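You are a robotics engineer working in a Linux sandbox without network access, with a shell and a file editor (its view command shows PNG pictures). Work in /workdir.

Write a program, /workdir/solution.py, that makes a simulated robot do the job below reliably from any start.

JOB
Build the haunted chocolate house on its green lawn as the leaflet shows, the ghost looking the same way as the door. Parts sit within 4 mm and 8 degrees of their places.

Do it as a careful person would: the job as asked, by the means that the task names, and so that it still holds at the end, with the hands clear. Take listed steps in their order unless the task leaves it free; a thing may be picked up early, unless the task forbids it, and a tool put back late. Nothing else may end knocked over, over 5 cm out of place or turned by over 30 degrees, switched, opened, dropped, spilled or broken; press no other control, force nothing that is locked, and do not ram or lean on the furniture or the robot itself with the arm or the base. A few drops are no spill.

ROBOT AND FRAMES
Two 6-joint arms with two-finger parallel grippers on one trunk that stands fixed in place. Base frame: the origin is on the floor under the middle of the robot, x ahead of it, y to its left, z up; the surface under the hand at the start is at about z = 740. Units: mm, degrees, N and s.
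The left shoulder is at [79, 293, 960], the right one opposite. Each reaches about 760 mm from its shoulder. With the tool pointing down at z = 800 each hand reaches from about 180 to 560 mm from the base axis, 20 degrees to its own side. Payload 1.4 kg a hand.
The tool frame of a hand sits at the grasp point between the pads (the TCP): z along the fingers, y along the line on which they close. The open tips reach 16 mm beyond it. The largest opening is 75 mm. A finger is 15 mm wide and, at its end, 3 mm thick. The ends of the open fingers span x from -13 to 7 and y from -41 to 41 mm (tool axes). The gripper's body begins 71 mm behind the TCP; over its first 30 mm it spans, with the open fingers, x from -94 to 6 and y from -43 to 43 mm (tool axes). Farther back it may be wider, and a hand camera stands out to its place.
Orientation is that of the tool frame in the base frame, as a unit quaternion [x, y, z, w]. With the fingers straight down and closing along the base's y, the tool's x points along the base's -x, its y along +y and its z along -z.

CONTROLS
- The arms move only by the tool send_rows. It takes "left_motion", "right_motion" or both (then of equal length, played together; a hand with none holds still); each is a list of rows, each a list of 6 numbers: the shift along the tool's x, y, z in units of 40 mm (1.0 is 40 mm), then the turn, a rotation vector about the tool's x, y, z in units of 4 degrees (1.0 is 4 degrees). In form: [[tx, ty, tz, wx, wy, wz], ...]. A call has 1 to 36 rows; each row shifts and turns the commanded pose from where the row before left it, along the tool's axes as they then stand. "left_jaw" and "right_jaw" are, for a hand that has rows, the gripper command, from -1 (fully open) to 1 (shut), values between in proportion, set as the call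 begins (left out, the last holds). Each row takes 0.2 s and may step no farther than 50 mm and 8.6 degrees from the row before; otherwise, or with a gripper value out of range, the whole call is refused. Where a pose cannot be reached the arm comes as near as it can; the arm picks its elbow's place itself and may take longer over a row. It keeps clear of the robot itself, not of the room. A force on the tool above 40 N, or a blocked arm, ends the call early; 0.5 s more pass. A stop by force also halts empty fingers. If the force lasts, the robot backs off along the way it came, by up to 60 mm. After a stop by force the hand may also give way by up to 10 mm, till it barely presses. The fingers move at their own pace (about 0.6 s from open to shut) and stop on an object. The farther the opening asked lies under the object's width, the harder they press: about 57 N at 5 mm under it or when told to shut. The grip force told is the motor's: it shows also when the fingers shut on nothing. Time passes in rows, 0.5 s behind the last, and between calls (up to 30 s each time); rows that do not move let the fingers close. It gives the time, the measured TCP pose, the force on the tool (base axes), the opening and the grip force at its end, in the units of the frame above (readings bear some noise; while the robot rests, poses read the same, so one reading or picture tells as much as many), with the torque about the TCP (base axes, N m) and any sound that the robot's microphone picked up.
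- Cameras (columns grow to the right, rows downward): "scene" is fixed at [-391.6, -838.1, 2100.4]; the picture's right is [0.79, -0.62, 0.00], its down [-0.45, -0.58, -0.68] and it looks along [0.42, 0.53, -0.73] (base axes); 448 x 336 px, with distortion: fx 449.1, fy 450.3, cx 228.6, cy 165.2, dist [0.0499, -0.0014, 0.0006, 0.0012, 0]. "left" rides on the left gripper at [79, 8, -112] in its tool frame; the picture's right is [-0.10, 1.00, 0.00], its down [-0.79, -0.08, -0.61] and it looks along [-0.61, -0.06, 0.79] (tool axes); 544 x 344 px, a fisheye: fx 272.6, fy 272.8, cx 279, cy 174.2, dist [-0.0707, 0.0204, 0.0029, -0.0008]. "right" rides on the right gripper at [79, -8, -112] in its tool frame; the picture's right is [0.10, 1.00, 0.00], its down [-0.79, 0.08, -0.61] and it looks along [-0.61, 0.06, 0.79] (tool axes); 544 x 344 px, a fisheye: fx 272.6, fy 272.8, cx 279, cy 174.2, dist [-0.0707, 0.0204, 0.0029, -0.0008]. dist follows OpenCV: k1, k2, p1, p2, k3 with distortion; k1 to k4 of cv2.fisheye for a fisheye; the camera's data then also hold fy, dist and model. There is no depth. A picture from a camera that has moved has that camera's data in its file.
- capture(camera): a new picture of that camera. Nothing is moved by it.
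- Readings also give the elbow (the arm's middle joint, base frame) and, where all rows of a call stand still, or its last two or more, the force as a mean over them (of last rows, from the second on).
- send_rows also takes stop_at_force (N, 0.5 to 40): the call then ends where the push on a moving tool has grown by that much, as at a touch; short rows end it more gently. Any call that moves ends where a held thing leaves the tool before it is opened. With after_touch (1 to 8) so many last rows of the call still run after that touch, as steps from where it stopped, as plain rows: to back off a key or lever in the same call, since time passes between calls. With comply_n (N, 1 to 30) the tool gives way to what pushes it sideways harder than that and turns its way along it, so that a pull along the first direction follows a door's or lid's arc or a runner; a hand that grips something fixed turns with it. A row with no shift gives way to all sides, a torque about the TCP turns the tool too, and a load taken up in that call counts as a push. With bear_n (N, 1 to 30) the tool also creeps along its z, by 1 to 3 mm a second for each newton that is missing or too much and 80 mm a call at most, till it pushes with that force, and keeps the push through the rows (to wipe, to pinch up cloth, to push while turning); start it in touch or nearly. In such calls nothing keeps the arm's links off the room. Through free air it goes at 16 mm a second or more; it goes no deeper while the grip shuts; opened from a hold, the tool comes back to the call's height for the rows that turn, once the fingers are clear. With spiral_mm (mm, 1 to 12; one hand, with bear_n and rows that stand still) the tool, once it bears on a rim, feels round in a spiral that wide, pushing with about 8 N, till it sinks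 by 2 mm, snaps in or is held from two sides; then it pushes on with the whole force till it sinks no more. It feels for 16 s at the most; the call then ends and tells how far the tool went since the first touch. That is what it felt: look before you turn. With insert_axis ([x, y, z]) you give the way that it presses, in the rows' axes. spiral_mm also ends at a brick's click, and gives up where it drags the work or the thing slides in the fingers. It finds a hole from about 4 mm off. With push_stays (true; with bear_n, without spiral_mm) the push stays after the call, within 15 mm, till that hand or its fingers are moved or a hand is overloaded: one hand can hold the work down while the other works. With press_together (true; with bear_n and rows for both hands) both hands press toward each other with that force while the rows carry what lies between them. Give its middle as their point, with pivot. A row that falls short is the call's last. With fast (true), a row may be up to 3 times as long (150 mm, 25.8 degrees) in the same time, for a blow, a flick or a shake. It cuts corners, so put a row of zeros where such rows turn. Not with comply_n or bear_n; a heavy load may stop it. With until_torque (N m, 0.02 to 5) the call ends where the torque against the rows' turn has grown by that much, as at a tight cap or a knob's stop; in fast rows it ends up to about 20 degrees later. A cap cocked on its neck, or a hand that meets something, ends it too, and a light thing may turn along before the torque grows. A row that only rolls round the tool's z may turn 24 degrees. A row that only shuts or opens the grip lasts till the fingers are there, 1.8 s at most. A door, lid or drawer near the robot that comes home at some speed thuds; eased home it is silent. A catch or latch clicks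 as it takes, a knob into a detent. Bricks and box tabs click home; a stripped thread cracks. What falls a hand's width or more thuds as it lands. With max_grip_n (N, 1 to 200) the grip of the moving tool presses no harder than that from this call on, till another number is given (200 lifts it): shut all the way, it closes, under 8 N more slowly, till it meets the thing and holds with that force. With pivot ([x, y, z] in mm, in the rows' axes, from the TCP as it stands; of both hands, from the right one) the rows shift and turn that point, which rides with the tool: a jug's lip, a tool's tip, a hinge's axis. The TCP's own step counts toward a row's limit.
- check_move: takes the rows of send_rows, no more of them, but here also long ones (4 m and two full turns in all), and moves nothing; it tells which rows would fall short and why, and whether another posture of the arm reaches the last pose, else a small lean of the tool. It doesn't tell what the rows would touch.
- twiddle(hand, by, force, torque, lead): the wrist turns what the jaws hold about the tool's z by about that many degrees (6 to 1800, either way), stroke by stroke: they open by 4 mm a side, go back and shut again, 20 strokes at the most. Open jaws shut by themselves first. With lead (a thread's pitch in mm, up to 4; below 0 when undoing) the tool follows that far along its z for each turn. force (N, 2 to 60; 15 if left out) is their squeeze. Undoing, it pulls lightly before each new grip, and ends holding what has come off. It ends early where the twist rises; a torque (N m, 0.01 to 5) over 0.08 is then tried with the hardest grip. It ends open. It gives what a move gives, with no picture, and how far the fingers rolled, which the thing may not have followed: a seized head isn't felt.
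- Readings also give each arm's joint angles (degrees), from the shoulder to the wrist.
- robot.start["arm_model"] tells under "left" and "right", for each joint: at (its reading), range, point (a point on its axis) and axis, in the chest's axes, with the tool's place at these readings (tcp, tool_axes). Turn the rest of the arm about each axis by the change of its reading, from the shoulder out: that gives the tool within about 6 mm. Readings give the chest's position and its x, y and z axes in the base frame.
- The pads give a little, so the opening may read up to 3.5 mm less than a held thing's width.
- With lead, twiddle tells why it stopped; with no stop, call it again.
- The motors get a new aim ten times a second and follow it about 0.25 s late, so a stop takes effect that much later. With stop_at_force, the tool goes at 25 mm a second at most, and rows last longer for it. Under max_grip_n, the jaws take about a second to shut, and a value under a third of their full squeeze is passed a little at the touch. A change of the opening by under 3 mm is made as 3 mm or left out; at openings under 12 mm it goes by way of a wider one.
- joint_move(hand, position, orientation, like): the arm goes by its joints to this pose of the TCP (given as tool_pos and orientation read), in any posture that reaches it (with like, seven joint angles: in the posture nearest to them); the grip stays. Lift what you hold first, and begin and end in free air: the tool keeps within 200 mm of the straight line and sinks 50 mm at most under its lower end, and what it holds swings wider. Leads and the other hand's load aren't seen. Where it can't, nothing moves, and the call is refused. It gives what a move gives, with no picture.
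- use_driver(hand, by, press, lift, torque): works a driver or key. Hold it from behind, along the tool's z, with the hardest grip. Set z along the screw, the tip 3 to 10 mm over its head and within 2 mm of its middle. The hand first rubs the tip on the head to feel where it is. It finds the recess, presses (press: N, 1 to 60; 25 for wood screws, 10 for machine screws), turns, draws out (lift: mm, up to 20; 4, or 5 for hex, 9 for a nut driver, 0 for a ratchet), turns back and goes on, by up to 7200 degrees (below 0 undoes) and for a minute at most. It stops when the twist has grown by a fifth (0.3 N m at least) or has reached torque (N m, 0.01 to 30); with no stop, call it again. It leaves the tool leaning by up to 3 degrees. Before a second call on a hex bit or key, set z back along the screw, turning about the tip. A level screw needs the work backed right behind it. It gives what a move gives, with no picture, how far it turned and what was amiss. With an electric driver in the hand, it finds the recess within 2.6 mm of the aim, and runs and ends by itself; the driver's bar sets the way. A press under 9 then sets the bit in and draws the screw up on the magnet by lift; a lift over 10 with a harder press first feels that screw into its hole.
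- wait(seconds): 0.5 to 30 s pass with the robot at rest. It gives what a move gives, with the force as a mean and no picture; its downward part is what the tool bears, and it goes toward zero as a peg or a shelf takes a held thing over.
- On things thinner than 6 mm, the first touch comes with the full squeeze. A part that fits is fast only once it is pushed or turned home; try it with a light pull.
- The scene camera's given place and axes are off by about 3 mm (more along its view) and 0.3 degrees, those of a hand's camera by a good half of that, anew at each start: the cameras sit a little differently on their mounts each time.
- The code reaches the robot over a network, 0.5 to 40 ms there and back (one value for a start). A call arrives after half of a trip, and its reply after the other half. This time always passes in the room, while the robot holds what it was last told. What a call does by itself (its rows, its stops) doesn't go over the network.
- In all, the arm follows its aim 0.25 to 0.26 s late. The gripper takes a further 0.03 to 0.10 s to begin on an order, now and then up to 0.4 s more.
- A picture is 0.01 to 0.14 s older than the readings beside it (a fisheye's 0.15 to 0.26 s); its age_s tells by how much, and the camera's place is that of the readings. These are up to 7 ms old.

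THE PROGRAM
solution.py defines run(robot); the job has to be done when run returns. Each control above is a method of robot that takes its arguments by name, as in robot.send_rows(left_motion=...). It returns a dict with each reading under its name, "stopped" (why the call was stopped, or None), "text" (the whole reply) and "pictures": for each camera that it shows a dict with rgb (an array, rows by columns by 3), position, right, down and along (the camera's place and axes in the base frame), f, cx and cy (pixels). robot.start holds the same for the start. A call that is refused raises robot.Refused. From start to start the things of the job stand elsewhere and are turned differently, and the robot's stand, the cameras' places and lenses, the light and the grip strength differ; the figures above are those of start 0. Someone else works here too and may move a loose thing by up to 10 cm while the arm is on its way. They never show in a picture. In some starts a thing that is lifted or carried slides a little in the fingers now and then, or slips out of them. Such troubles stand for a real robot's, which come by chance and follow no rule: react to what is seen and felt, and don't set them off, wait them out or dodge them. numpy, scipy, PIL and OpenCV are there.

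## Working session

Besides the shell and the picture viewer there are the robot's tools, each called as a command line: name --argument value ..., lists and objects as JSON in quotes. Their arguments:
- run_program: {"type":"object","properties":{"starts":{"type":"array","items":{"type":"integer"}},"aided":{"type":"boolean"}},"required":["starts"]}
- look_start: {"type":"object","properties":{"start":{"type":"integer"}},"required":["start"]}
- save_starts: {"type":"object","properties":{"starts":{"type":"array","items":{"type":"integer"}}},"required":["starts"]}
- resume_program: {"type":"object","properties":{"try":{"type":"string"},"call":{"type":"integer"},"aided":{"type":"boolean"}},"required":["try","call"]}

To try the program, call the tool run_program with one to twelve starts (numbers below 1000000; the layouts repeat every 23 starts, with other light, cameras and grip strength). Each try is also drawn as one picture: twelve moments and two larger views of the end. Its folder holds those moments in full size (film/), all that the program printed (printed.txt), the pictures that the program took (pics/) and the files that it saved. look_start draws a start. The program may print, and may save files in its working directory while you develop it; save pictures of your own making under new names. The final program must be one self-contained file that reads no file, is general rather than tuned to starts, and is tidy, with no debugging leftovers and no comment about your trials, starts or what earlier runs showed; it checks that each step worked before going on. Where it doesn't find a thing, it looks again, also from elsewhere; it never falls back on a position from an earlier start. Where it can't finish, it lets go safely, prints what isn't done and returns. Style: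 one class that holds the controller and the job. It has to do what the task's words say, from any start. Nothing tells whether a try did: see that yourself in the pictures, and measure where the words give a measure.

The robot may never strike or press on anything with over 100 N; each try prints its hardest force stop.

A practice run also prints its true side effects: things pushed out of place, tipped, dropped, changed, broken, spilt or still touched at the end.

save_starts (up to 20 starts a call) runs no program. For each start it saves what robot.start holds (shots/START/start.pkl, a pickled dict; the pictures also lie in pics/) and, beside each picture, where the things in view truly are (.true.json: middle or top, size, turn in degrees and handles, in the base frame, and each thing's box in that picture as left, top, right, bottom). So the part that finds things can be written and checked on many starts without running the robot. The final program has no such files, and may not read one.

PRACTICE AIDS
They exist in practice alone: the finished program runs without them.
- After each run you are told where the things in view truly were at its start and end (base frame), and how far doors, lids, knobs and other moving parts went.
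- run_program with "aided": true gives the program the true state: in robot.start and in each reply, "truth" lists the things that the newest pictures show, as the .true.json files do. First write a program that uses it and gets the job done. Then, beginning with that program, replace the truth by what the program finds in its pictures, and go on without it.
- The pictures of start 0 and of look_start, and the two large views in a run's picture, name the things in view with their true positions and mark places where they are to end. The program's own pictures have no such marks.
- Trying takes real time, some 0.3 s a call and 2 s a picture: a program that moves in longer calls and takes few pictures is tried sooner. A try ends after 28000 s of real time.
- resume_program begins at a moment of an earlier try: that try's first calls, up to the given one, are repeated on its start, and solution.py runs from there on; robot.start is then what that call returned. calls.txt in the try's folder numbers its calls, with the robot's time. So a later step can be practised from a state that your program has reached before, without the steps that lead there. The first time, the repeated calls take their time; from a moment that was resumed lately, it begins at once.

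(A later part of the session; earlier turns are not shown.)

```bash
cd /workdir && export OMP_NUM_THREADS=1 OPENBLAS_NUM_THREADS=1; sleep 240; grep rms /tmp/rp_base.txt /tmp/rp_tight2.txt; ps aux | grep rp.py | wc -l; python3 is.py 031_start76 | head -30;  awk -F'[][ ]+' '$2>=474 && $2<=520' runs/031_start76/log.txt | cut -c1-150 | grep -v "look" | head -50
```

```text
/tmp/rp_base.txt:side rms [0.7 0.7 0.8] >2: [0. 0. 0.] 276
/tmp/rp_base.txt:moon rms [0.9 0.6 1.1] >2: [0. 0. 0.] 139
/tmp/rp_base.txt:door rms [0.6 1.  0.6] >2: [0.  0.1 0. ] 130
/tmp/rp_base.txt:tomb rms [0.6 0.9 1.3] >2: [0.  0.  0.1] 341
/tmp/rp_base.txt:towe rms [0.6 0.8 2.5] >2: [0.  0.  0.1] 133
/tmp/rp_tight2.txt:tomb rms [0.6 0.9 1.3] >2: [0.  0.  0.1] 341
3
 wall8 2 -8:21 0:29
      long []
gable8 2 -32:21 -16:21
      long []
ghost31 1 -32:25
      long []
mpkin39 1 8:25
      long []
spire46 1 -32:54
      long []
stone30 1 24:33
      long []
stone8 1 -16:621
      long [('031/76', -16, 621)]
tower40 1 -24:71
      long []
[474 629.7]     in hand [ 2.   0.2 -0.9 -0.2  1.9  0.1]
[474 629.7] INSERT tombstone
[475 632.8]   play l 10 gap 7.0 lag [ 0.6  0.5 -0. ] [-0.1 -0.  -0. ] F [-1.6, 0.3, -0.1] 
[477 633.8]     in hand [ 2.1  0.2 -0.9 -0.2  1.6  0.1] to seat [  2.2   0.3  16.2   0.1 -10.7  -0. ]
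[478 633.8]     in hand [ 2.5  0.2 -1.  -0.4  1.3  0.1] to seat [  2.6   1.1  15.9  -0.2 -10.5  -0. ]
[479 635.7]   play l 4 gap 7.0 lag [ 0.4 -0.8  1. ] [-0.2 -0.4 -0. ] F [-0.9, -0.4, -0.4] 
[481 636.8]     in hand [ 2.4  0.2 -1.  -0.4  1.4  0. ] to seat [  1.4   0.   17.6  -0.1 -10.8   0.1]
[482 636.8]     in hand [ 2.4  0.2 -1.1 -0.4  1.4 -0.1] to seat [  1.6   0.5  17.5  -0.2 -10.8   0.1]
[483 640.5]   play l 13 gap 7.0 lag [-1.1 -0.  -0.1] [-0.1  0.3  0.5] F [-0.6, 0.5, 2.2] 
[485 641.5]     in hand [ 2.4  0.2 -1.  -0.4  1.4 -0.1] to seat [  3.6  -0.4   8.7  -0.1 -11.3  -0.4]
[486 641.5]     in hand [ 2.4  0.2 -1.1 -0.4  1.2 -0.2] to seat [  3.1  -1.    8.5  -0.1 -11.1  -0.1]
[487 645.2]   play l 13 gap 7.0 lag [ 5.8 -0.4 10.1] [ 0.3 -1.4  0.1] F [-1.2, 0.3, 13.7] 
[489 646.2]     in hand [ 2.4  0.2 -1.  -0.4  1.1 -0.2] to seat [-9.8 -0.4  7.6  0.4  1.6 -0.2]
[490 646.2]     in hand [ 2.4  0.2 -0.8 -0.4  1.3 -0.2] to seat [-9.9 -0.2  9.   0.3  1.4 -0.1]
[491 649.6]   play l 10 gap 7.0 lag [ 7.8 -1.2 13. ] [ 0.1 -2.1  0.1] F [-1.0, 1.1, 18.2] 
[493 650.6]     in hand [ 2.4  0.2 -0.8 -0.4  1.1 -0.2] to seat [-10.3   0.7   8.    0.    2.3  -0.1]
[494 650.6]     in hand [ 2.4  0.2 -0.7 -0.4  1.3 -0.2] to seat [-10.4   0.1   8.6  -0.    2.1  -0.1]
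[495 652.5]   play l 3 gap 7.0 lag [ 1.4 -0.4  2.7] [ 0.   0.1 -0. ] F [-1.8, 1.1, 3.7] 
[496 654.2]   play l 6 gap 7.0 lag [-0.7  0.4 -1.8] [-0.2  0.4  0. ] F [0.5, 0.4, 0.2] 
[498 655.2]     in hand [ 2.6  0.2 -0.4 -0.4  2.2 -0.1] to seat [-9.1  1.8 18.3 -0.2  0.6 -0.2]
[499 655.2]     in hand [ 2.5  0.2 -1.2 -0.4  1.  -0.3] to seat [-8.8  0.  16.6 -0.2  1.9 -0.1]
[500 658.7]   play l 12 gap 7.0 lag [ 0.9 -0.6 -0.7] [-0.  -0.1  0.1] F [-2.9, 1.0, 0.0] 
[502 659.8]     in hand [ 2.5  0.2 -1.2 -0.4  0.9 -0.3] to seat [  2.    1.   16.3   0.  -10.9  -0.1]
[503 659.8]     in hand [ 2.6  0.2 -1.2 -0.4  0.7 -0.4] to seat [  2.4   2.2  16.    0.  -10.7  -0.1]
[504 661.5]   play l 3 gap 7.0 lag [0.3 0.2 0.8] [ 0.  -0.1  0. ] F [-1.6, 0.6, 0.4] 
[506 662.5]     in hand [ 2.6  0.2 -1.3 -0.4  0.7 -0.3] to seat [  1.9  -0.5  17.4   0.1 -10.9  -0. ]
[507 662.5]     in hand [ 3.1  0.3 -2.1 -0.6  1.6 -0.3] to seat [  3.6  -0.   18.3  -0.2 -11.9  -0. ]
[508 664.4]   play l 4 gap 7.0 lag [-2.2 -0.4 -3. ] [ 0.   0.5 -0.1] F [2.1, -0.1, -0.6] 
[510 665.4]     in hand [ 3.1  0.3 -2.1 -0.6  1.6 -0.3] to seat [  4.6   0.1  13.8   0.1 -11.6   0.1]
[511 665.4]     in hand [ 4.   0.3 -1.5 -0.3 -3.4 -0.5] to seat [ 1.5  0.4 11.9  0.3 -6.8  0.1]
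[511 665.4] STOP left [1.1, -0.6, -0.1] [8.7, 65.5, 0.0, 43.8, 61.9, 90.6, 6.1] None
[512 668.2]   play l 8 gap 7.0 lag [2.2 0.9 2.1] [-0.  -0.5  0.1] F [-1.8, 0.0, -0.3] 
[513 673.6]   play r 24 gap 75.0 lag [ 1.4 -0.9 -2.5] [-0.1  0.1 -0.2] F [1.2, -0.5, 0.2] 
[514 675.3]   play l 6 gap 7.0 lag [-1.8  0.6  0.6] [ 0.2  0.4 -0. ] F [1.4, 0.1, -0.1] 
[515 680.7]   play r 24 gap 75.0 lag [2.1 1.2 3.8] [ 0.4 -0.6 -0. ] F [-3.5, -1.8, 1.0] 
[515 680.7]   watch from 348 side 0.91 up 0.39 8.8s
[517 681.7]     in hand [ 2.3  0.2 -0.8 -0.4  0.3 -0.5] to seat [ 2.7 -0.7 50.9  0.2 -4.   0.1]
[518 681.7]     in hand [ 2.6  0.2 -1.2 -0.3 -0.1 -0.5] to seat [ 2.6 -1.2 50.7  0.3 -3.7  0.2]
[518 681.7] INSERT tombstone
[519 684.6]   play l 9 gap 7.0 lag [0.8 0.6 1.8] [ 0.1 -0.4 -0.1] F [-0.2, -0.9, 0.3] 
```

```bash
cd /workdir && export OMP_NUM_THREADS=1 OPENBLAS_NUM_THREADS=1; python3 tw.py 031_start76 476 495 tomb; awk -F'[][ ]+' '$2>=520 && $2<=900' runs/031_start76/log.txt | grep -E "play . 13|to seat|INSERT|Trouble|STOP" | awk '/play . 13/{print; c=0; next} /INSERT|Trouble|STOP/{print;next} {c++; if(c==2) print}' | sed 's/in hand.*to seat/ seat/' | cut -c1-110 | head -70
```

```text
477 ([-54.0, -58.9], 6.0, 179, 0) ([-98.1, -58.2], 19.0, 0, 9)
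481 ([-54.0, -58.9], 6.0, 179, 0) ([-99.1, -58.3], 20.0, 0, 9)
485 ([-54.0, -58.9], 6.0, 179, 0) ([-98.0, -60.2], 11.0, 0, 10)
489 ([-54.0, -58.9], 6.0, 179, 0) ([-105.0, -59.6], 15.0, 0, 3)
493 ([-54.0, -58.9], 6.0, 179, 0) ([-105.0, -59.6], 14.0, 0, 4)
[522 685.6]      seat [  2.4  -0.5  18.5   0.  -10.4   0. ]
[527 692.4]   play l 13 gap 7.0 lag [-0.8  0.6  0.1] [-0.1  0.2  0.1] F [-1.5, 0.5, -0.5] 
[530 693.4]      seat [  2.6  -0.3   8.7  -0.  -10.5  -0.1]
[531 697.2]   play l 13 gap 7.0 lag [10.8 -1.8 11.3] [ 0.3 -2.6  0.2] F [1.7, 0.2, 14.5] 
[534 698.2]      seat [-16.6   0.8   9.3   0.2   2.8  -0.2]
[544 710.6]   play l 13 gap 7.0 lag [ 0.7 -0.3  0.7] [-0.1 -0.4 -0.2] F [-2.2, 0.1, -0.3] 
[547 711.7]      seat [  3.2   1.9  17.3   0.  -10.5   0. ]
[551 714.6] STOP left [-1.4, 0.0, 0.0] [8.7, 70.4, 0.0, 33.5, 69.2, 90.6, 5.5] None
[558 730.8] INSERT tombstone
[579 750.5]   play l 13 gap 7.0 lag [-0.5  0.2 -0.3] [0.2 0.2 0.1] F [2.9, -0.5, 0.3] 
[582 751.6]      seat [  2.1  -0.8   7.8   0.4 -10.1  -0.2]
[583 755.4]   play l 13 gap 7.0 lag [ 9.3  0.2 10.3] [ 0.4 -2.4 -0.1] F [1.1, -0.3, 13.5] 
[586 756.4]      seat [-13.3  -0.9   9.1   0.3   2.3   0.1]
[616 785.5]   play l 13 gap 7.0 lag [-2.   2.  -0.9] [-0.1  0.2 -0.1] F [-1.6, 0.0, 0.9] 
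[619 786.5]      seat [ 1.5 -0.6  7.4  0.4 -9.1  0.2]
[619 786.5] STOP left [-0.9, -0.5, -0.1] [8.5, 69.9, 0.0, 36.3, 66.5, 90.6, 5.7] None
[626 803.4] INSERT tombstone
[635 815.1]   play l 13 gap 7.0 lag [-0.5 -0.   2.3] [0.2 0.1 0.2] F [-1.3, -0.4, -0.7] 
[638 816.2]      seat [ 0.3  0.2 10.1  0.3 -9.5 -0.1]
[639 820.0]   play l 13 gap 7.0 lag [ 5.8 -1.3 10.5] [ 0.6 -1.3  0.2] F [0.2, 0.1, 11.3] 
[642 821.0]      seat [-8.7  0.3  9.   0.4  1.8 -0.3]
[652 833.8]   play l 13 gap 7.0 lag [ 1.  -1.1  2.5] [ 0.1 -0.2 -0. ] F [-2.0, 1.1, 0.2] 
[655 834.8]      seat [  1.9   2.3  17.4   0.1 -11.5  -0.1]
[672 851.0]   play l 13 gap 7.0 lag [0.9 0.9 1.4] [-0.  -0.3  0. ] F [0.3, 0.5, -0.4] 
[675 852.0]      seat [  1.4   0.3   9.4  -0.2 -10.5  -0.3]
[676 855.8]   play l 13 gap 7.0 lag [10.1 -1.3 11.7] [ 0.4 -3.  -0.1] F [1.0, 0.2, 14.2] 
[679 856.8]      seat [-15.5   0.4   9.7   0.5   3.    0. ]
[693 874.1]   play l 13 gap 7.0 lag [-0.6 -0.7  1.1] [ 0.  -0.   0.1] F [-0.6, -0.5, -0.1] 
[696 875.1]      seat [  2.3  -0.3  10.3   0.1 -10.4  -0.2]
[697 879.0]   play l 13 gap 7.0 lag [ 9.3 -1.  11.2] [ 0.5 -2.4  0. ] F [-0.4, 0.8, 14.0] 
[700 880.0]      seat [-11.8  -0.3  10.2   0.3   0.6  -0. ]
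[710 892.5]   play l 13 gap 7.0 lag [-0.9 -0.6  0.4] [ 0.1 -0.   0.2] F [-1.0, -0.2, 0.3] 
[713 893.5]      seat [ 2.  -0.6  9.1  0.3 -9.8 -0.3]
[714 897.2]   play l 13 gap 7.0 lag [10.2 -0.7 11.2] [ 0.5 -2.1  0.1] F [0.9, -0.4, 15.1] 
[717 898.2]      seat [-13.9   1.1   9.6   0.5   2.1  -0.1]
[727 910.3]   play l 13 gap 7.0 lag [ 1.1 -0.7  0.5] [ 0.  -0.3 -0.1] F [-2.0, 0.3, -0.4] 
[730 911.3]      seat [  1.7   2.2  16.9   0.  -10.8   0. ]
[743 923.8]   play l 13 gap 7.0 lag [ 2.5 -0.8  3.1] [-0.  -0.5 -0.1] F [0.9, -0.1, 0.8] 
[746 924.8]      seat [-1.7  1.4 10.5 -0.1 -9.8  0.1]
[758 944.1] INSERT tombstone
[767 955.0]   play l 13 gap 7.0 lag [-0.9  0.3 -0.3] [-0.1  0.3 -0.1] F [-2.7, 0.0, 0.4] 
[770 956.0]      seat [  2.7  -0.6   8.6   0.2 -10.3  -0. ]
[771 959.7]   play l 13 gap 7.0 lag [ 8.9 -1.5 11.1] [ 0.4 -2.2  0.1] F [0.4, -0.2, 14.8] 
[774 960.7]      seat [-12.5   0.2   9.4   0.4   2.   -0. ]
[804 989.9]   play l 13 gap 7.0 lag [-2.   0.1  1. ] [-0.1  0.3 -0.3] F [2.9, 0.2, 0.8] 
[807 990.9]      seat [  5.1  -0.1   9.   -0.1 -11.5   0.2]
[808 994.5]   play l 13 gap 7.0 lag [ 7.  -1.1 10.9] [ 0.3 -2.2  0. ] F [-0.2, 0.1, 12.6] 
[811 995.5]      seat [-10.7   0.2   9.4   0.2   2.    0.2]
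[829 1014.8]   play l 13 gap 7.0 lag [-0.5  0.5  0.2] [0.1 0.5 0.2] F [2.8, -0.6, 1.3] 
[832 1015.8]      seat [ 2.3 -1.   8.4  0.3 -8.8 -0.2]
[832 1015.8] STOP left [2.6, -0.8, 2.7] [8.6, 67.0, 0.0, 41.8, 62.7, 90.2, 5.0] None
[839 1031.9] INSERT tombstone
[860 1051.3]   play l 13 gap 7.0 lag [ 0.5 -1.   1.3] [ 0.1 -0.2  0. ] F [-0.8, 0.4, 1.7] 
[863 1052.3]      seat [  2.1   1.6  12.2   0.  -11.4  -0.1]
[877 1065.1]   play l 13 gap 7.0 lag [-0.3 -1.8  1. ] [ 0.3  0.  -0. ] F [1.0, -0.6, -0.2] 
[880 1066.1]      seat [  2.4  -0.5   9.4   0.3 -10.5  -0.2]
[880 1066.1] STOP left [0.0, 0.6, 1.1] [8.6, 70.1, 0.0, 35.6, 66.8, 90.5, 5.9] None
[887 1082.7] INSERT tombstone
```

```bash
cd /workdir && export OMP_NUM_THREADS=1 OPENBLAS_NUM_THREADS=1; grep rms /tmp/rp_base.txt /tmp/rp_tight2.txt | tail -8; cat > a.py <<'E'
from ed import F
F('p4').sub("""                pose = press([(along, aside, -4, lean) for along in (-1, 0.5, 2, 3)]
                             + [(3, aside, -4, tilt) for tilt in np.linspace(lean, 0, 5)[1:]]
                             + [(2, aside, -6, 0), (1, aside, -8, 0)], [0 * down, 3 * down])
""","""                sunk = -7 if jams[choice] else -4
                pose = press([(along, aside, height, lean) for along, height in ((-1, -4), (0.5, -4), (2, -4), (3, sunk))]
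                             + [(3, aside, sunk, tilt) for tilt in np.linspace(lean, 0, 5)[1:]]
                             + [(2, aside, sunk / 2 - 4, 0), (1, aside, -8, 0)], [0 * down, 3 * down])
""").sub("""        axes = adjoint(np.linalg.inv(thing.pose))
        self.renew(thing, axes * loose @ np.linalg.inv(axes), axes @ spread(0.6, 0.4, 0.6, 0.6, 0.7, 0.6) @ axes.T)
""","""        axes, askew = adjoint(np.linalg.inv(thing.pose)), self.askew(grasp)
        doubt = spread(0.6, 0.4 * askew, 0.6, 0.6 * askew, 0.7, 0.6 * askew)
        self.renew(thing, axes * loose @ np.linalg.inv(axes), axes @ doubt @ axes.T)
""").sub("""            self.inspect([thing], self.watcher and self.look(self.watcher))
""","""            walls = [part for part in self.family(base) if COVERS.get(part.kind) == 'roof']
            self.inspect(walls if 'gable' in thing.kind else [thing], self.watcher and self.look(self.watcher))
""").sub("""        for cover in self.parts:
            if cover.kind == COVERS.get(part.kind) and cover.parent is cover.base and part.parent is part.base:
                return self.hand_on(cover)
""","""        if part.parent is part.base:
            self.inspect([part])
            if self.seated(part) or part.parent is not part.base:
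                return
            for cover in self.parts:
                if cover.kind == COVERS.get(part.kind) and cover.parent is cover.base:
                    return self.hand_on(cover)
""").sub("""            if length(moved) < self.leeway(part) and length(turned) < 5.5:
""","""            if length(moved) < self.leeway(part) and length(turned) < (4.5 if part is self.ghost else 5.5):
""")
F('p3').sub("""            axes, pinched = adjoint(np.linalg.inv(thing.pose)), self.holder().grasp.pinch
            return axes @ spread(1.5, 0.3, 1.5, 0.3 + 2 * pinched, 4, 0.3 + 2 * pinched) @ axes.T + spread(0, 0, 4, 0, 0, 0)
        return spread(2, 5, 2, 2, 3, 2) if thing.kind == 'roof' else spread(1, 1, 3, 3, 3, 0.3)
""","""            axes, grasp = adjoint(np.linalg.inv(thing.pose)), self.holder().grasp
            askew = 0.3 * self.askew(grasp)
            tilt = askew + 2 * grasp.pinch
            return axes @ spread(1.5, askew, 1.5, tilt, 4, tilt) @ axes.T + spread(0, 0, 4, 0, 0, 0)
        return spread(2, 5, 2, 2, 3, 2) if thing.kind == 'roof' else spread(1, 1, 3, 3, 3, 0.3)

    @staticmethod
    def askew(grasp):
        \"\"\"How far a thing may sit askew between the pads, from 0 to 1; a plate lies flat on them.\"\"\"
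        return 0.3 if grasp.width < 10 and not grasp.pinch else 1.0
""").sub("""                self.try_fit(view, thing, 0.45) if trusting else self.track(view, thing)
        return view
""","""                self.try_fit(view, thing, 0.45) if trusting else self.track(view, thing)
        for part in self.family(self.lawn)[1:] if self.known(self.lawn) and not self.lawn.missed else ():
            if part.shown >= 25 and part.support < 0.35:
                self.track(view, part)
        return view
""")
E
python3 a.py; ./res.sh 031_start76 ck471_watch "b.until=9" ; ls runs/031_start76 | grep -E "ck4[5-7].*(adv|watch|ins)"
```

```text
/tmp/rp_base.txt:side rms [0.7 0.7 0.8] >2: [0. 0. 0.] 276
/tmp/rp_base.txt:moon rms [0.9 0.6 1.1] >2: [0. 0. 0.] 139
/tmp/rp_base.txt:door rms [0.6 1.  0.6] >2: [0.  0.1 0. ] 130
/tmp/rp_base.txt:tomb rms [0.6 0.9 1.3] >2: [0.  0.  0.1] 341
/tmp/rp_base.txt:towe rms [0.6 0.8 2.5] >2: [0.  0.  0.1] 133
/tmp/rp_tight2.txt:tomb rms [0.6 0.9 1.3] >2: [0.  0.  0.1] 341
ck458_advance.pkl
ck470_watch.pkl
ck474_insert.pklls: cannot access 'runs/031_start76/ck471_watch*': No such file or directory
ls: cannot access '/workdir/runs/031_start76/ck471_watch*': No such file or directory
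```

```bash
cd /workdir && ./res.sh 031_start76 ck474_insert "b.until=9"
```

```text
runs/031_start76/ck474_insert.pkl
```

resume_program --try "031_start76" --call 474 --aided true

```text
start 76: the program ran to its end; ended at 938 s after 237 calls; force stops 0; side effects: none; picture: runs/032_start76/film.png
truly, at the start (base frame, mm): chocolate lawn middle [524.0, 207.0, 748.0], turned 176.0 degrees; moon gable middle [569.0, 411.0, 807.0], turned -95.0 degrees; door gable middle [521.0, 415.0, 807.0], turned -95.0 degrees; purple roof middle [619.0, -49.0, 786.0], turned -109.0 degrees; side wall middle [473.0, 420.0, 780.0], turned -95.0 degrees; side wall middle [425.0, 424.0, 780.0], turned -95.0 degrees; round tower middle [480.0, -112.0, 799.0], turned -126.0 degrees; purple spire middle [566.0, -317.0, 772.0], turned -154.0 degrees; tombstone middle [380.0, 457.0, 770.0], turned -95.0 degrees; tombstone middle [375.0, 401.0, 770.0], turned -95.0 degrees; chocolate ghost middle [432.0, 12.0, 769.0], turned -113.0 degrees; chocolate pumpkin middle [423.0, -295.0, 763.0], turned 93.0 degrees; slotted block middle [473.0, 420.0, 749.0], turned -95.0 degrees
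truly, at the end (base frame, mm): chocolate lawn middle [447.0, 171.0, 748.0], turned 177.0 degrees; door gable middle [474.0, 188.0, 805.0], turned 177.0 degrees; purple roof middle [472.0, 148.0, 852.0], turned -3.0 degrees; round tower middle [366.0, 144.0, 805.0], turned -99.0 degrees; purple spire middle [367.0, 144.0, 887.0], turned -81.0 degrees; tombstone middle [504.0, 227.0, 768.0], turned -4.0 degrees; tombstone middle [547.0, 226.0, 768.0], turned 176.0 degrees; chocolate ghost middle [432.0, 12.0, 769.0], turned -113.0 degrees; chocolate pumpkin middle [423.0, -295.0, 763.0], turned 93.0 degrees; slotted block middle [473.0, 420.0, 749.0], turned -95.0 degrees; leaflet middle [865.0, 255.0, 873.0], turned -92.0 degrees
real 572 s, cpu 33 s, sim 938 s, left 2
```

```bash
cd /workdir; grep -E "play . 13|to seat|INSERT|Trouble|STOP|PLACED" runs/032_start76/log.txt | awk '/play . 13/{print; c=0; next} /INSERT|Trouble|STOP|PLACED/{print;next} {c++; if(c==2) print}' | sed 's/in hand.*to seat/ seat/' | cut -c1-110 | head -70; grep rms /tmp/rp_base.txt /tmp/rp_tight2.txt | tail -12
```

```text
[480 643.2]      seat [ 1.3  0.2 45.3 -0.5 -0.8 -0.2]
[480 643.2] INSERT tombstone
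[493 656.1]   play l 13 gap 7.0 lag [ 0.6 -1.2 -1.4] [ 0.   0.1 -0.1] F [-0.1, 0.5, 0.2] 
[496 657.1]      seat [ 0.1  0.1  7.2  0.3 -8.9  0.1]
[497 660.9]   play l 13 gap 7.0 lag [ 9.5 -2.3 10.1] [ 0.4 -2.2  0.2] F [-0.5, 1.2, 16.9] 
[500 661.9]      seat [-14.1   0.9   9.2   0.2   2.4  -0.1]
[510 674.0]   play l 13 gap 7.0 lag [ 2.6 -1.3 -0.6] [ 0.1 -0.2 -0. ] F [-2.6, 0.1, -0.9] 
[513 675.0]      seat [ 1.4  3.3 15.7  0.3 -8.8 -0. ]
[513 675.0] STOP left [-2.4, 0.9, -0.9] [8.8, 70.1, 0.0, 34.0, 68.5, 90.3, 6.1] None
Trouble: a pose is out of reach
[520 691.1] INSERT tombstone
[525 698.8]   play l 13 gap 7.0 lag [-2.1 -0.2  1. ] [-0.2 -0.1  0.1] F [-1.1, -0.4, 0.4] 
[528 699.9]      seat [ 3.2 -0.5  9.4 -0.  -9.9  0. ]
[529 703.6]   play l 13 gap 7.0 lag [ 9.5 -1.6 11.4] [ 0.4 -2.5  0. ] F [2.4, 0.4, 13.6] 
[532 704.6]      seat [-13.6   1.2   9.5   0.4   1.9  -0.2]
[553 724.2] STOP left [2.4, -1.3, 0.0] [8.5, 69.3, 0.0, 36.4, 66.9, 90.4, 5.8] None
Trouble: a pose is out of reach
[560 740.7] INSERT tombstone
[569 751.1]   play l 13 gap 7.0 lag [-1.3  0.4 -0.5] [-0.1  0.4 -0. ] F [3.1, -0.6, 5.2] 
[572 752.1]      seat [ 1.9 -0.4  7.3  0.1 -8.8  0.1]
[572 752.1] STOP left [1.7, 0.0, 3.9] [8.8, 68.3, 0.0, 39.4, 64.6, 90.6, 5.7] None
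Trouble: a pose is out of reach
[579 768.3] INSERT tombstone
[587 775.5] STOP left [-2.4, 0.5, 0.7] [8.8, 73.3, 0.0, 27.5, 72.5, 90.8, 5.5] None
Trouble: a pose is out of reach
[594 791.6] INSERT tombstone
[599 799.4]   play l 13 gap 7.0 lag [-0.8 -0.2  0.2] [0.1 0.2 0.2] F [-1.7, 0.5, -0.5] 
[602 800.4]      seat [  2.7  -0.6   8.6   0.2 -10.3  -0.1]
[603 804.1]   play l 13 gap 7.0 lag [ 9.8 -2.  11.3] [ 0.4 -2.1  0.2] F [0.7, -0.1, 14.8] 
[606 805.1]      seat [-13.9   0.6  10.2   0.3   2.9  -0.1]
[619 817.4] STOP left [-1.4, 0.7, 0.1] [8.8, 74.5, 0.0, 25.4, 73.6, 90.6, 5.5] None
Trouble: a pose is out of reach
[626 833.4] INSERT tombstone
[635 844.0]   play l 13 gap 7.0 lag [-1.5 -0.4  0.1] [0.1 0.4 0.2] F [2.0, 0.3, 2.5] 
[638 845.0]      seat [  3.3  -0.4   8.5   0.1 -10.6  -0.2]
[638 845.0] STOP left [1.9, 0.1, 1.6] [8.8, 70.4, 0.0, 35.4, 67.2, 90.7, 5.4] None
Trouble: a pose is out of reach
[645 861.7] INSERT tombstone
[654 872.7]   play l 13 gap 7.0 lag [-0.3 -0.2  0.7] [ 0.   0.2 -0.1] F [-2.6, 1.2, -0.1] 
[657 873.7]      seat [  2.6  -0.5   9.4   0.2 -10.8   0.1]
[658 877.5]   play l 13 gap 7.0 lag [ 7.  -1.4  4.6] [ 0.4 -1.5  0.2] F [2.0, 0.2, 8.6] 
[661 878.5]      seat [-20.1   1.    9.5   0.5   3.6  -0.2]
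[671 890.7]   play l 13 gap 7.0 lag [0.5 0.4 0.3] [-0.2  0.   0.1] F [-0.6, -0.9, 0.5] 
[674 891.8]      seat [  3.2   0.4  17.3  -0.2 -11.3  -0.1]
[675 895.5]   play l 13 gap 7.0 lag [-0.4 -0.2 -0.5] [0.1 0.4 0. ] F [-0.6, 1.3, -0.2] 
[678 896.5]      seat [  3.2  -0.6   8.    0.1 -11.4  -0. ]
[679 900.2]   play l 13 gap 7.0 lag [11.6 -1.  11.8] [ 0.4 -2.4  0.2] F [1.8, 0.2, 14.7] 
[682 901.2]      seat [-15.7  -0.2  10.5   0.4   2.   -0.1]
[692 913.6]   play l 13 gap 7.0 lag [-1.   0.1  0.7] [0.1 0.1 0.2] F [0.8, -0.8, 0.0] 
[695 914.6]      seat [  2.4  -0.7   9.4   0.1 -10.3  -0.1]
[696 918.4]   play l 13 gap 7.0 lag [ 0.4 -0.5  2.5] [ 0.4 -0.1  0.2] F [1.3, -0.4, 5.7] 
[699 919.4]      seat [-0.2 -0.9  0.5  0.3  0.1 -0.1]
[711 938.5] PLACED tombstone [-0.1 -0.2  0.8  0.7 -0.2  0.1] True
/tmp/rp_base.txt:moon rms [0.9 0.6 1.1] >2: [0. 0. 0.] 139
/tmp/rp_base.txt:door rms [0.6 1.  0.6] >2: [0.  0.1 0. ] 130
/tmp/rp_base.txt:tomb rms [0.6 0.9 1.3] >2: [0.  0.  0.1] 341
/tmp/rp_base.txt:towe rms [0.6 0.8 2.5] >2: [0.  0.  0.1] 133
/tmp/rp_base.txt:spir rms [0.6 0.8 0.9] >2: [0. 0. 0.] 119
/tmp/rp_base.txt:ghos rms [0.5 0.7 0.9] >2: [0. 0. 0.] 118
/tmp/rp_base.txt:pump rms [0.6 0.6 0.8] >2: [0. 0. 0.] 118
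/tmp/rp_tight2.txt:tomb rms [0.6 0.9 1.3] >2: [0.  0.  0.1] 341
/tmp/rp_tight2.txt:towe rms [0.5 0.7 0.9] >2: [0. 0. 0.] 133
/tmp/rp_tight2.txt:spir rms [0.6 0.8 0.9] >2: [0. 0. 0.] 119
/tmp/rp_tight2.txt:ghos rms [0.5 0.7 0.9] >2: [0. 0. 0.] 118
/tmp/rp_tight2.txt:pump rms [0.6 0.7 0.8] >2: [0. 0. 0.] 118
```

```bash
cd /workdir && cat > /tmp/xres.py <<'E'
def main(b):
    b.resume("/workdir/runs/031_start76/ck474_insert.pkl")
    arm=b.holder();th=arm.held;b.watcher=b.arms[OTHER[arm.hand]]
    seat=min(b.seats(th),key=lambda s:length(as_step(between(b.place(b.lawn)@s,b.place(th)))[3:]))
    play=b.play;state=dict(n=0)
    def split(a,postures,gap=None,pressing=False,**o):
        if len(postures)==13 and pressing:
            state['n']+=1
            if state['n']%2==0:
                for k,p in enumerate(postures):
                    lag=play(a,[p],gap,pressing,**o)
                    b.robot.capture(camera=a.hand)
                    t=[t for t in b.robot.truth if 'tomb' in t['name']]
                    b.say('ROW',k,'cmd',b.tool_at(a,p)[:3,3],'j',p[1:4],[(x['centre'],x['tilt'],x['foot_top_z'][0]) for x in t][-1:], [(x['centre']) for x in b.robot.truth if 'lawn' in x['name']])
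                if state['n']>=4: raise SystemError
                return lag
        return play(a,postures,gap,pressing,**o)
    b.play=split
    b.insert(arm,b.lawn,seat)
E
./build.sh dev /tmp/xres.py; grep -E "^towe" /tmp/rp_base.txt | cut -c1-130 | sort -t'z' -k2 | awk '/[3-9] |[1-9][0-9] /' | head -5
```

```text
towe rms [0.6 0.8 2.5] >2: [0.  0.  0.1] 133
towe start80 530 y [0 3 4 1 1 1 1 2] z [  0 -10 -11 -10 -10 -10 -10 -10] [ 5.9  0.4  5.3  0.8 -0.8 -1.4]
towe start66 256 y [0 0 0 1 1 1 1] z [ 1  1  0  1  2  2 -4] [2.5 0.  1.2 1.1 4.6 0.5]
towe start77 298 y [ 2  0 -1  0  0] z [0 1 0 0 1] [-2.8 -0.1 -1.5 -0.8 -0.2 -0.4]
towe start74 362 y [1 1 0 0 1] z [0 1 0 1 0] [ 0.4 -0.1  1.  -0.   0.5 -0.2]
```

resume_program --try "031_start76" --call 474 --aided true

```text
start 76: the program crashed; ended at 630 s after 0 calls; force stops 0; side effects: hh grave is still touched; picture: runs/033_start76/film.png
truly, at the start (base frame, mm): chocolate lawn middle [524.0, 207.0, 748.0], turned 176.0 degrees; moon gable middle [569.0, 411.0, 807.0], turned -95.0 degrees; door gable middle [521.0, 415.0, 807.0], turned -95.0 degrees; purple roof middle [619.0, -49.0, 786.0], turned -109.0 degrees; side wall middle [473.0, 420.0, 780.0], turned -95.0 degrees; side wall middle [425.0, 424.0, 780.0], turned -95.0 degrees; round tower middle [480.0, -112.0, 799.0], turned -126.0 degrees; purple spire middle [566.0, -317.0, 772.0], turned -154.0 degrees; tombstone middle [380.0, 457.0, 770.0], turned -95.0 degrees; tombstone middle [375.0, 401.0, 770.0], turned -95.0 degrees; chocolate ghost middle [432.0, 12.0, 769.0], turned -113.0 degrees; chocolate pumpkin middle [423.0, -295.0, 763.0], turned 93.0 degrees; slotted block middle [473.0, 420.0, 749.0],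 turned -95.0 degrees
truly, at the end (base frame, mm): chocolate lawn middle [447.0, 171.0, 748.0], turned 177.0 degrees; moon gable middle [469.0, 107.0, 805.0], turned 177.0 degrees; door gable middle [473.0, 188.0, 805.0], turned 177.0 degrees; purple roof middle [471.0, 148.0, 852.0], turned -3.0 degrees; side wall middle [522.0, 145.0, 778.0], turned 87.0 degrees; round tower middle [366.0, 143.0, 805.0], turned -99.0 degrees; purple spire middle [367.0, 144.0, 887.0], turned -81.0 degrees; tombstone middle [504.0, 227.0, 768.0], turned -4.0 degrees; tombstone middle [545.0, 226.0, 817.0], turned 178.0 degrees; chocolate ghost middle [432.0, 12.0, 769.0], turned -113.0 degrees; chocolate pumpkin middle [423.0, -295.0, 763.0], turned 93.0 degrees; slotted block middle [473.0, 420.0, 749.0], turned -95.0 degrees; leaflet middle [865.0, 255.0, 873.0], turned -92.0 degrees
Traceback (most recent call last):
  File "solution.py", line 2628, in run
    _print('real %.0f s, cpu %.0f s, sim %.0f s, left %d' % (time.time() - t, time.process_time(), b.reply['t'], len(b.parts_left())))
                                                                                                                     ~~~~~~~~~~~~^^
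  File "solution.py", line 2351, in parts_left
    return [part for part in self.parts if not self.seated(part)]
                                               ~~~~~~~~~~~^^^^^^
  File "solution.py", line 2174, in seated
    moved = np.maximum(apply(miss, part.shape.middle)[0] - part.shape.middle, (-FAR, -FAR, -1))
                                   ^^^^^^^^^^^^^^^^^
AttributeError: 'NoneType' object has no attribute 'middle'
```

```bash
cd /workdir && sed -i 's/^    arm=b.holder();th=arm.held;/    b.checkpoint=lambda t:None;arm=b.holder();th=arm.held;/' /tmp/xres.py && ./build.sh dev /tmp/xres.py
```

```text
(no output)
```

resume_program --try "031_start76" --call 474 --aided true

```text
start 76: the program ran to its end; ended at 682 s after 84 calls; force stops 0; side effects: hh grave is still touched; picture: runs/034_start76/film.png
truly, at the start (base frame, mm): chocolate lawn middle [524.0, 207.0, 748.0], turned 176.0 degrees; moon gable middle [569.0, 411.0, 807.0], turned -95.0 degrees; door gable middle [521.0, 415.0, 807.0], turned -95.0 degrees; purple roof middle [619.0, -49.0, 786.0], turned -109.0 degrees; side wall middle [473.0, 420.0, 780.0], turned -95.0 degrees; side wall middle [425.0, 424.0, 780.0], turned -95.0 degrees; round tower middle [480.0, -112.0, 799.0], turned -126.0 degrees; purple spire middle [566.0, -317.0, 772.0], turned -154.0 degrees; tombstone middle [380.0, 457.0, 770.0], turned -95.0 degrees; tombstone middle [375.0, 401.0, 770.0], turned -95.0 degrees; chocolate ghost middle [432.0, 12.0, 769.0], turned -113.0 degrees; chocolate pumpkin middle [423.0, -295.0, 763.0], turned 93.0 degrees; slotted block middle [473.0, 420.0, 749.0], turned -95.0 degrees
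truly, at the end (base frame, mm): chocolate lawn middle [447.0, 171.0, 748.0], turned 177.0 degrees; moon gable middle [469.0, 107.0, 805.0], turned 177.0 degrees; door gable middle [474.0, 188.0, 805.0], turned 177.0 degrees; purple roof middle [472.0, 148.0, 852.0], turned -3.0 degrees; side wall middle [522.0, 145.0, 778.0], turned 87.0 degrees; round tower middle [366.0, 144.0, 805.0], turned -99.0 degrees; purple spire middle [367.0, 144.0, 887.0], turned -81.0 degrees; tombstone middle [504.0, 227.0, 768.0], turned -4.0 degrees; tombstone middle [560.0, 224.0, 778.0], turned 177.0 degrees; chocolate ghost middle [432.0, 12.0, 769.0], turned -113.0 degrees; chocolate pumpkin middle [423.0, -295.0, 763.0], turned 93.0 degrees; slotted block middle [473.0, 420.0, 749.0], turned -95.0 degrees; leaflet middle [865.0, 255.0, 873.0], turned -92.0 degrees
real 174 s, cpu 6 s, sim 682 s, left 3
```

```bash
cd /workdir; grep -E "ROW|play . (1|13) |Trouble" runs/034_start76/log.txt | cut -c1-200 | sed 's/gap 7.0//' | head -60
```

```text
[483 640.5]   play l 13  lag [-0.2 -1.  -0.4] [-0.1  0.2  0.3] F [1.8, -0.8, -0.7] 
[487 643.1]   play l 1  lag [-0.5 -0.6  0.4] [-0.2  0.3  0.1] F [-3.8, 0.4, -0.6] 
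[488 643.1] ROW 0 cmd [557.3 222.5 799.8] j [66.3 43.1 61.5] [([550.0, 225.0, 776.0], 10, 752.0)] [[447.0, 171.0, 748.0]]
[489 643.9]   play l 1  lag [-0.9 -0.3  0.8] [-0.2  0.4 -0. ] F [-2.7, 1.1, -0.2] 
[490 643.9] ROW 1 cmd [558.8 222.4 799.9] j [67.  41.8 62.2] [([550.0, 225.0, 777.0], 10, 753.0)] [[447.0, 171.0, 748.0]]
[491 644.8]   play l 1  lag [-1.5 -0.1  0.4] [-0.3  0.7 -0. ] F [2.7, -0.7, -0.2] 
[492 644.8] ROW 2 cmd [560.4 222.3 799.9] j [67.7 40.4 62.9] [([550.0, 225.0, 776.0], 11, 751.0)] [[447.0, 171.0, 748.0]]
[493 645.6]   play l 1  lag [-2.6  0.2 -0.1] [-0.3  0.8 -0. ] F [-1.5, 0.6, 0.5] 
[494 645.6] ROW 3 cmd [561.4 222.2 799.9] j [68.2 39.4 63.4] [([550.0, 225.0, 776.0], 11, 751.0)] [[447.0, 171.0, 748.0]]
[495 646.3]   play l 1  lag [-3.5  0.7  1.1] [0.1 1.4 0.2] F [1.7, 0.6, 4.7] 
[496 646.3] ROW 4 cmd [559.2 222.3 799.9] j [62.3 50.6 55.2] [([552.0, 225.0, 779.0], 8, 755.0)] [[447.0, 171.0, 748.0]]
[497 647.0]   play l 1  lag [-1.1 -0.4  3. ] [0.2 0.6 0.3] F [1.5, 0.8, 6.6] 
[498 647.0] ROW 5 cmd [557.  222.4 799.8] j [57.9 59.3 48.2] [([551.0, 225.0, 779.0], 5, 755.0)] [[447.0, 171.0, 748.0]]
[499 647.8]   play l 1  lag [-0.9 -0.4  3.1] [0.3 1.  0.4] F [0.2, 1.3, 6.5] 
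[500 647.8] ROW 6 cmd [554.7 222.6 799.6] j [54.1 66.6 41.9] [([550.0, 225.0, 778.0], 3, 756.0)] [[447.0, 171.0, 748.0]]
[501 648.5]   play l 1  lag [-1.3  0.1  2.7] [0.2 0.6 0.3] F [-0.1, -0.6, 6.6] 
[502 648.5] ROW 7 cmd [552.5 222.7 799.2] j [50.8 73.2 35.9] [([549.0, 225.0, 778.0], 1, 756.0)] [[447.0, 171.0, 748.0]]
[503 649.3]   play l 1  lag [-0.6  0.1  4.5] [0.2 0.4 0.3] F [-0.6, 0.3, 9.2] 
[504 649.3] ROW 8 cmd [551.5 222.7 797.2] j [50.7 73.8 35.4] [([549.0, 225.0, 778.0], 1, 755.0)] [[447.0, 171.0, 748.0]]
[505 650.0]   play l 1  lag [0.3 0.2 5.9] [0.2 0.4 0.3] F [0.3, 0.3, 11.2] 
[506 650.0] ROW 9 cmd [550.5 222.8 795.2] j [50.7 74.3 34.9] [([549.0, 225.0, 778.0], 1, 755.0)] [[447.0, 171.0, 748.0]]
[507 650.8]   play l 1  lag [1.2 0.2 7.4] [0.4 0.1 0.4] F [-0.9, -0.5, 14.3] 
[508 650.8] ROW 10 cmd [549.5 222.8 793.2] j [50.6 74.9 34.3] [([549.0, 225.0, 778.0], 1, 755.0)] [[447.0, 171.0, 748.0]]
[509 651.5]   play l 1  lag [1.3 0.1 9.3] [0.4 0.1 0.4] F [-2.7, 0.3, 17.4] 
[510 651.5] ROW 11 cmd [549.5 222.8 790.2] j [50.9 75.1 33.8] [([549.0, 225.0, 778.0], 2, 755.0)] [[447.0, 171.0, 748.0]]
[511 652.2]   play l 1  lag [1.3 0.1 9.4] [0.4 0.  0.4] F [-2.1, -0.5, 16.0] 
[512 652.2] ROW 12 cmd [549.5 222.8 790.2] j [50.9 75.1 33.8] [([550.0, 225.0, 778.0], 2, 755.0)] [[447.0, 171.0, 748.0]]
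[529 670.3]   play l 13  lag [0.  0.8 0.1] [0.  0.2 0.1] F [1.9, 0.1, 1.1] 
[533 672.6]   play l 1  lag [ 3.  -0.4  0.6] [-0.  -0.4  0.1] F [-2.1, 0.3, 1.1] 
[534 672.6] ROW 0 cmd [558.3 222.5 799.5] j [70.1 35.8 66.6] [([550.0, 225.0, 774.0], 12, 749.0)] [[447.0, 171.0, 748.0]]
[535 673.3]   play l 1  lag [ 0.7 -0.3  0.2] [-0.   0.1  0.1] F [-1.8, 0.9, -0.2] 
[536 673.3] ROW 1 cmd [559.8 222.5 799.6] j [71.  34.  67.5] [([551.0, 225.0, 775.0], 11, 751.0)] [[447.0, 171.0, 748.0]]
[537 674.1]   play l 1  lag [ 0.6 -0.6 -0.7] [-0.   0.2  0.1] F [-3.1, -0.2, 1.0] 
[538 674.1] ROW 2 cmd [561.3 222.4 799.6] j [72.  32.  68.5] [([551.0, 225.0, 775.0], 12, 750.0)] [[447.0, 171.0, 748.0]]
[539 674.8]   play l 1  lag [ 0.7 -0.8  0.4] [-0.   0.2  0.1] F [-2.0, 0.5, 0.7] 
[540 674.8] ROW 3 cmd [562.4 222.4 796.6] j [72.8 31.2 68.5] [([550.0, 225.0, 772.0], 12, 748.0)] [[447.0, 171.0, 748.0]]
[541 675.5]   play l 1  lag [-4.8  0.4 -2.2] [0.  1.8 0.2] F [3.1, 0.4, -0.8] 
[542 675.5] ROW 4 cmd [560.2 222.5 796.7] j [65.4 45.5 58.8] [([564.0, 223.0, 783.0], 7, 759.0)] [[447.0, 171.0, 748.0]]
[543 676.3]   play l 1  lag [ 1.4 -0.6  0.3] [-0.   0.3  0.3] F [2.8, -0.6, -1.0] 
[544 676.3] ROW 5 cmd [558.  222.6 796.6] j [60.4 55.2 51.4] [([570.0, 223.0, 786.0], 3, 763.0)] [[447.0, 171.0, 748.0]]
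[545 677.0]   play l 1  lag [ 7.3 -1.9  5.5] [ 0.2 -1.1  0.3] F [2.6, 0.0, 9.3] 
[546 677.0] ROW 6 cmd [555.8 222.8 796.4] j [56.3 63.1 44.8] [([562.0, 224.0, 778.0], 2, 756.0)] [[447.0, 171.0, 748.0]]
[547 677.8]   play l 1  lag [ 8.2 -1.6  6.2] [ 0.4 -1.4  0.2] F [2.2, 0.3, 8.0] 
[548 677.8] ROW 7 cmd [553.5 222.9 796. ] j [52.8 70.  38.6] [([560.0, 224.0, 778.0], 1, 755.0)] [[447.0, 171.0, 748.0]]
[549 678.5]   play l 1  lag [ 8.6 -1.5  6.6] [ 0.5 -1.9  0.2] F [1.3, -0.2, 8.4] 
[550 678.5] ROW 8 cmd [552.5 223.  795.5] j [52.6 70.5 38.3] [([560.0, 224.0, 778.0], 2, 755.0)] [[447.0, 171.0, 748.0]]
[551 679.3]   play l 1  lag [ 9.3 -1.8  6.9] [ 0.5 -1.8  0.3] F [1.5, -0.1, 8.0] 
[552 679.3] ROW 9 cmd [551.5 223.  795. ] j [52.4 71.  38. ] [([560.0, 224.0, 778.0], 2, 755.0)] [[447.0, 171.0, 748.0]]
[553 680.0]   play l 1  lag [10.1 -1.3  8.6] [ 0.5 -2.   0.2] F [1.2, 0.0, 10.9] 
[554 680.0] ROW 10 cmd [550.6 223.1 793. ] j [52.4 71.6 37.5] [([560.0, 224.0, 778.0], 2, 755.0)] [[447.0, 171.0, 748.0]]
[555 680.8]   play l 1  lag [ 9.9 -1.  10.8] [ 0.5 -2.   0.2] F [-1.3, 0.8, 14.0] 
[556 680.8] ROW 11 cmd [550.6 223.1 790.1] j [52.6 71.8 37. ] [([560.0, 224.0, 778.0], 2, 755.0)] [[447.0, 171.0, 748.0]]
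[557 681.5]   play l 1  lag [ 9.9 -1.2 11. ] [ 0.5 -2.   0.2] F [-0.5, 0.6, 14.8] 
[558 681.5] ROW 12 cmd [550.6 223.1 790.1] j [52.6 71.8 37. ] [([560.0, 224.0, 778.0], 2, 755.0)] [[447.0, 171.0, 748.0]]
```

```bash
cd /workdir && cat > a.py <<'E'
from ed import F
F('p4').sub("""                sunk = -7 if jams[choice] else -4
                pose = press([(along, aside, height, lean) for along, height in ((-1, -4), (0.5, -4), (2, -4), (3, sunk))]
                             + [(3, aside, sunk, tilt) for tilt in np.linspace(lean, 0, 5)[1:]]
                             + [(2, aside, sunk / 2 - 4, 0), (1, aside, -8, 0)], [0 * down, 3 * down])
""","""                pose = press([(along, aside, -4, lean) for along in (-1, 0.5, 2, 3)]
                             + [(3, aside, -4, tilt) for tilt in np.linspace(lean, 0, 5)[1:]]
                             + [(2, aside, -6, 0), (1, aside, -8, 0)], [0 * down, 3 * down])
""").sub("""        (choices, lean), depth = foot_ends""","""        (choices, steep), depth = foot_ends""").sub("""            end = choices[choice]
""","""            end, lean = choices[choice], steep
            if thing.jams > 1:  # begins to right the part early, which takes up the wrist's play
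                self.slide(arm, ends(end, [(-8, 0, 12, steep)])[0] @ np.linalg.inv(thing.pose @ end), 0.4)
                lean = 0.65 * steep
""").sub("""                jams[choice] += 1
""","""                jams[choice] += 1
                thing.jams += 1
""")
F('p2').sub("attempts=0, misses=0, halts=0,","attempts=0, misses=0, halts=0, jams=0,")
F('dev').sub("halts=0, doubt=1.0","halts=0, jams=0, doubt=1.0")
E
python3 a.py; cat > /tmp/xres.py <<'E'
def main(b):
    b.resume("/workdir/runs/031_start76/ck474_insert.pkl")
    b.checkpoint=lambda t:None;arm=b.holder();th=arm.held;b.watcher=b.arms[OTHER[arm.hand]];th.jams=2
    seat=min(b.seats(th),key=lambda s:length(as_step(between(b.place(b.lawn)@s,b.place(th)))[3:]))
    for k in range(5):
        ok=b.attempt(b.insert,arm,b.lawn,seat)
        b.say('RESULT',ok)
        b.relax(arm);b.slide(arm,shift(z=22)@b.place(arm.tool),0.15);b.slide(arm,shift(-15,0,15)@b.place(arm.tool),0.3);b.look_holding(arm)
E
./build.sh dev /tmp/xres.py
```

```text
(no output)
```

resume_program --try "031_start76" --call 474 --aided true

```text
start 76: the program ran to its end; ended at 825 s after 195 calls; force stops 0; side effects: hh grave is still touched; picture: runs/035_start76/film.png
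truly, at the start (base frame, mm): chocolate lawn middle [524.0, 207.0, 748.0], turned 176.0 degrees; moon gable middle [569.0, 411.0, 807.0], turned -95.0 degrees; door gable middle [521.0, 415.0, 807.0], turned -95.0 degrees; purple roof middle [619.0, -49.0, 786.0], turned -109.0 degrees; side wall middle [473.0, 420.0, 780.0], turned -95.0 degrees; side wall middle [425.0, 424.0, 780.0], turned -95.0 degrees; round tower middle [480.0, -112.0, 799.0], turned -126.0 degrees; purple spire middle [566.0, -317.0, 772.0], turned -154.0 degrees; tombstone middle [380.0, 457.0, 770.0], turned -95.0 degrees; tombstone middle [375.0, 401.0, 770.0], turned -95.0 degrees; chocolate ghost middle [432.0, 12.0, 769.0], turned -113.0 degrees; chocolate pumpkin middle [423.0, -295.0, 763.0], turned 93.0 degrees; slotted block middle [473.0, 420.0, 749.0], turned -95.0 degrees
truly, at the end (base frame, mm): chocolate lawn middle [447.0, 171.0, 748.0], turned 177.0 degrees; moon gable middle [469.0, 107.0, 805.0], turned 177.0 degrees; door gable middle [474.0, 188.0, 805.0], turned 177.0 degrees; purple roof middle [471.0, 148.0, 852.0], turned -3.0 degrees; side wall middle [522.0, 145.0, 778.0], turned 87.0 degrees; round tower middle [366.0, 144.0, 805.0], turned -99.0 degrees; purple spire middle [367.0, 144.0, 887.0], turned -81.0 degrees; tombstone middle [505.0, 227.0, 768.0], turned -3.0 degrees; tombstone middle [533.0, 225.0, 805.0], turned 177.0 degrees; chocolate ghost middle [432.0, 12.0, 769.0], turned -113.0 degrees; chocolate pumpkin middle [423.0, -295.0, 763.0], turned 93.0 degrees; slotted block middle [473.0, 420.0, 749.0], turned -95.0 degrees; leaflet middle [865.0, 255.0, 873.0], turned -92.0 degrees
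real 445 s, cpu 26 s, sim 824 s, left 3
```

```bash
cd /workdir; grep -E "play . 13|to seat|INSERT|Trouble|STOP|RESULT" runs/035_start76/log.txt | awk '/play . 13/{print; c=0; next} /INSERT|Trouble|STOP|RESULT/{print;next} {c++; if(c==2) print}' | sed 's/in hand.*to seat/ seat/' | cut -c1-100 | head -60
```

```text
[474 629.7] INSERT tombstone
[479 635.5]      seat [ 4.9  0.6 13.6 -0.1 -7.8 -0.1]
[484 641.6]   play l 13 gap 7.0 lag [1.5 0.3 1. ] [-0.2 -0.2  0.1] F [-0.9, 0.1, 0.3] 
[487 642.6]      seat [ 0.1 -0.4  8.6 -0.3 -6.9  0. ]
[488 646.2]   play l 13 gap 7.0 lag [-0.2 -1.1  1.9] [0.1 0.  0.2] F [0.5, 0.0, 4.4] 
[491 647.3]      seat [-0.1 -0.7  0.1  0.1 -0.  -0. ]
[491 647.3] RESULT True
[497 653.2] INSERT tombstone
[507 665.8]   play l 13 gap 7.0 lag [0.4 0.8 2.9] [-0.2  0.1  0.2] F [-0.6, 1.2, 0.9] 
[510 666.8]      seat [ 1.4 -2.  10.8 -0.3 -7.   0.2]
[525 682.3]   play l 13 gap 7.0 lag [-1.1 -0.8  2.8] [ 0.2 -0.2 -0.2] F [-0.8, 0.8, 1.3] 
[528 683.3]      seat [ 2.7  3.  11.1  0.1 -6.9  0.1]
[551 705.4]   play l 13 gap 7.0 lag [-1.2  0.7  0.8] [0.3 0.2 0.1] F [-0.9, 0.1, 0.3] 
[554 706.5]      seat [-1.5 -1.1  8.4  0.2  7.1 -0.1]
[555 710.4]   play l 13 gap 7.0 lag [0.  1.3 3.4] [ 0.1 -0.2  0.2] F [-1.2, 0.4, 4.7] 
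[558 711.4]      seat [-0.5 -0.1  0.9  0.   0.5 -0.3]
[562 715.5] RESULT True
[568 721.4] INSERT tombstone
[578 733.4]   play l 13 gap 7.0 lag [-0.3 -0.8  2.7] [0.1 0.4 0. ] F [0.3, 0.6, 5.3] 
[581 734.4]      seat [-1.9  1.4 11.   0.   6.6 -0.1]
[596 749.4]   play l 13 gap 7.0 lag [-1.2  0.2 -0. ] [ 0.1  0.5 -0.1] F [-1.3, -0.3, 2.2] 
[599 750.4]      seat [-0.6 -1.1  7.9  0.1  5.6  0.1]
[600 754.3]   play l 13 gap 7.0 lag [0.3 1.2 2.5] [-0.1  0.  -0.2] F [-1.9, -0.4, 6.5] 
[603 755.3]      seat [-0.5 -1.1  0.4 -0.2  0.   0.2]
[603 755.3] RESULT True
[609 761.2] INSERT tombstone
[610 764.9]   play l 13 gap 7.0 lag [-0.3 -0.2  0. ] [-0.  -0.2  0. ] F [-2.0, 0.0, -0.3] 
[614 767.8]      seat [ 4.9  0.6 14.   0.1 -7.9 -0.1]
[619 773.9]   play l 13 gap 7.0 lag [ 2.  -0.3  2. ] [ 0.1 -0.3 -0.3] F [-0.2, -0.1, -0.1] 
[622 774.9]      seat [-0.1 -0.1  9.6  0.  -6.9  0.3]
[633 787.4]   play l 13 gap 7.0 lag [ 1.2 -0.3  0.4] [-0.   0.1  0. ] F [0.5, 0.4, 0.3] 
[636 788.4]      seat [ 3.   0.1  9.5 -0.  -9.1 -0. ]
[637 792.0]   play l 13 gap 7.0 lag [-1.5 -0.1  2.8] [0.3 0.7 0.1] F [-1.3, -0.1, 4.4] 
[640 793.0]      seat [ 1.5 -0.   1.1  0.2 -0.8 -0.1]
[644 797.2] RESULT True
[650 803.2] INSERT tombstone
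[656 813.1]   play l 13 gap 7.0 lag [-0.1 -0.2  1.3] [-0.  0. -0.] F [0.5, 0.5, -0.2] 
[659 814.1]      seat [ 2.1  0.1  9.2 -0.1 -7.2  0.1]
[660 817.7]   play l 13 gap 7.0 lag [-0.6 -0.5  2.7] [0.1 0.3 0. ] F [-1.0, -0.2, 1.4] 
[663 818.7]      seat [ 0.3 -0.5  0.4  0.1 -0.3  0.2]
[663 818.7] RESULT True
```

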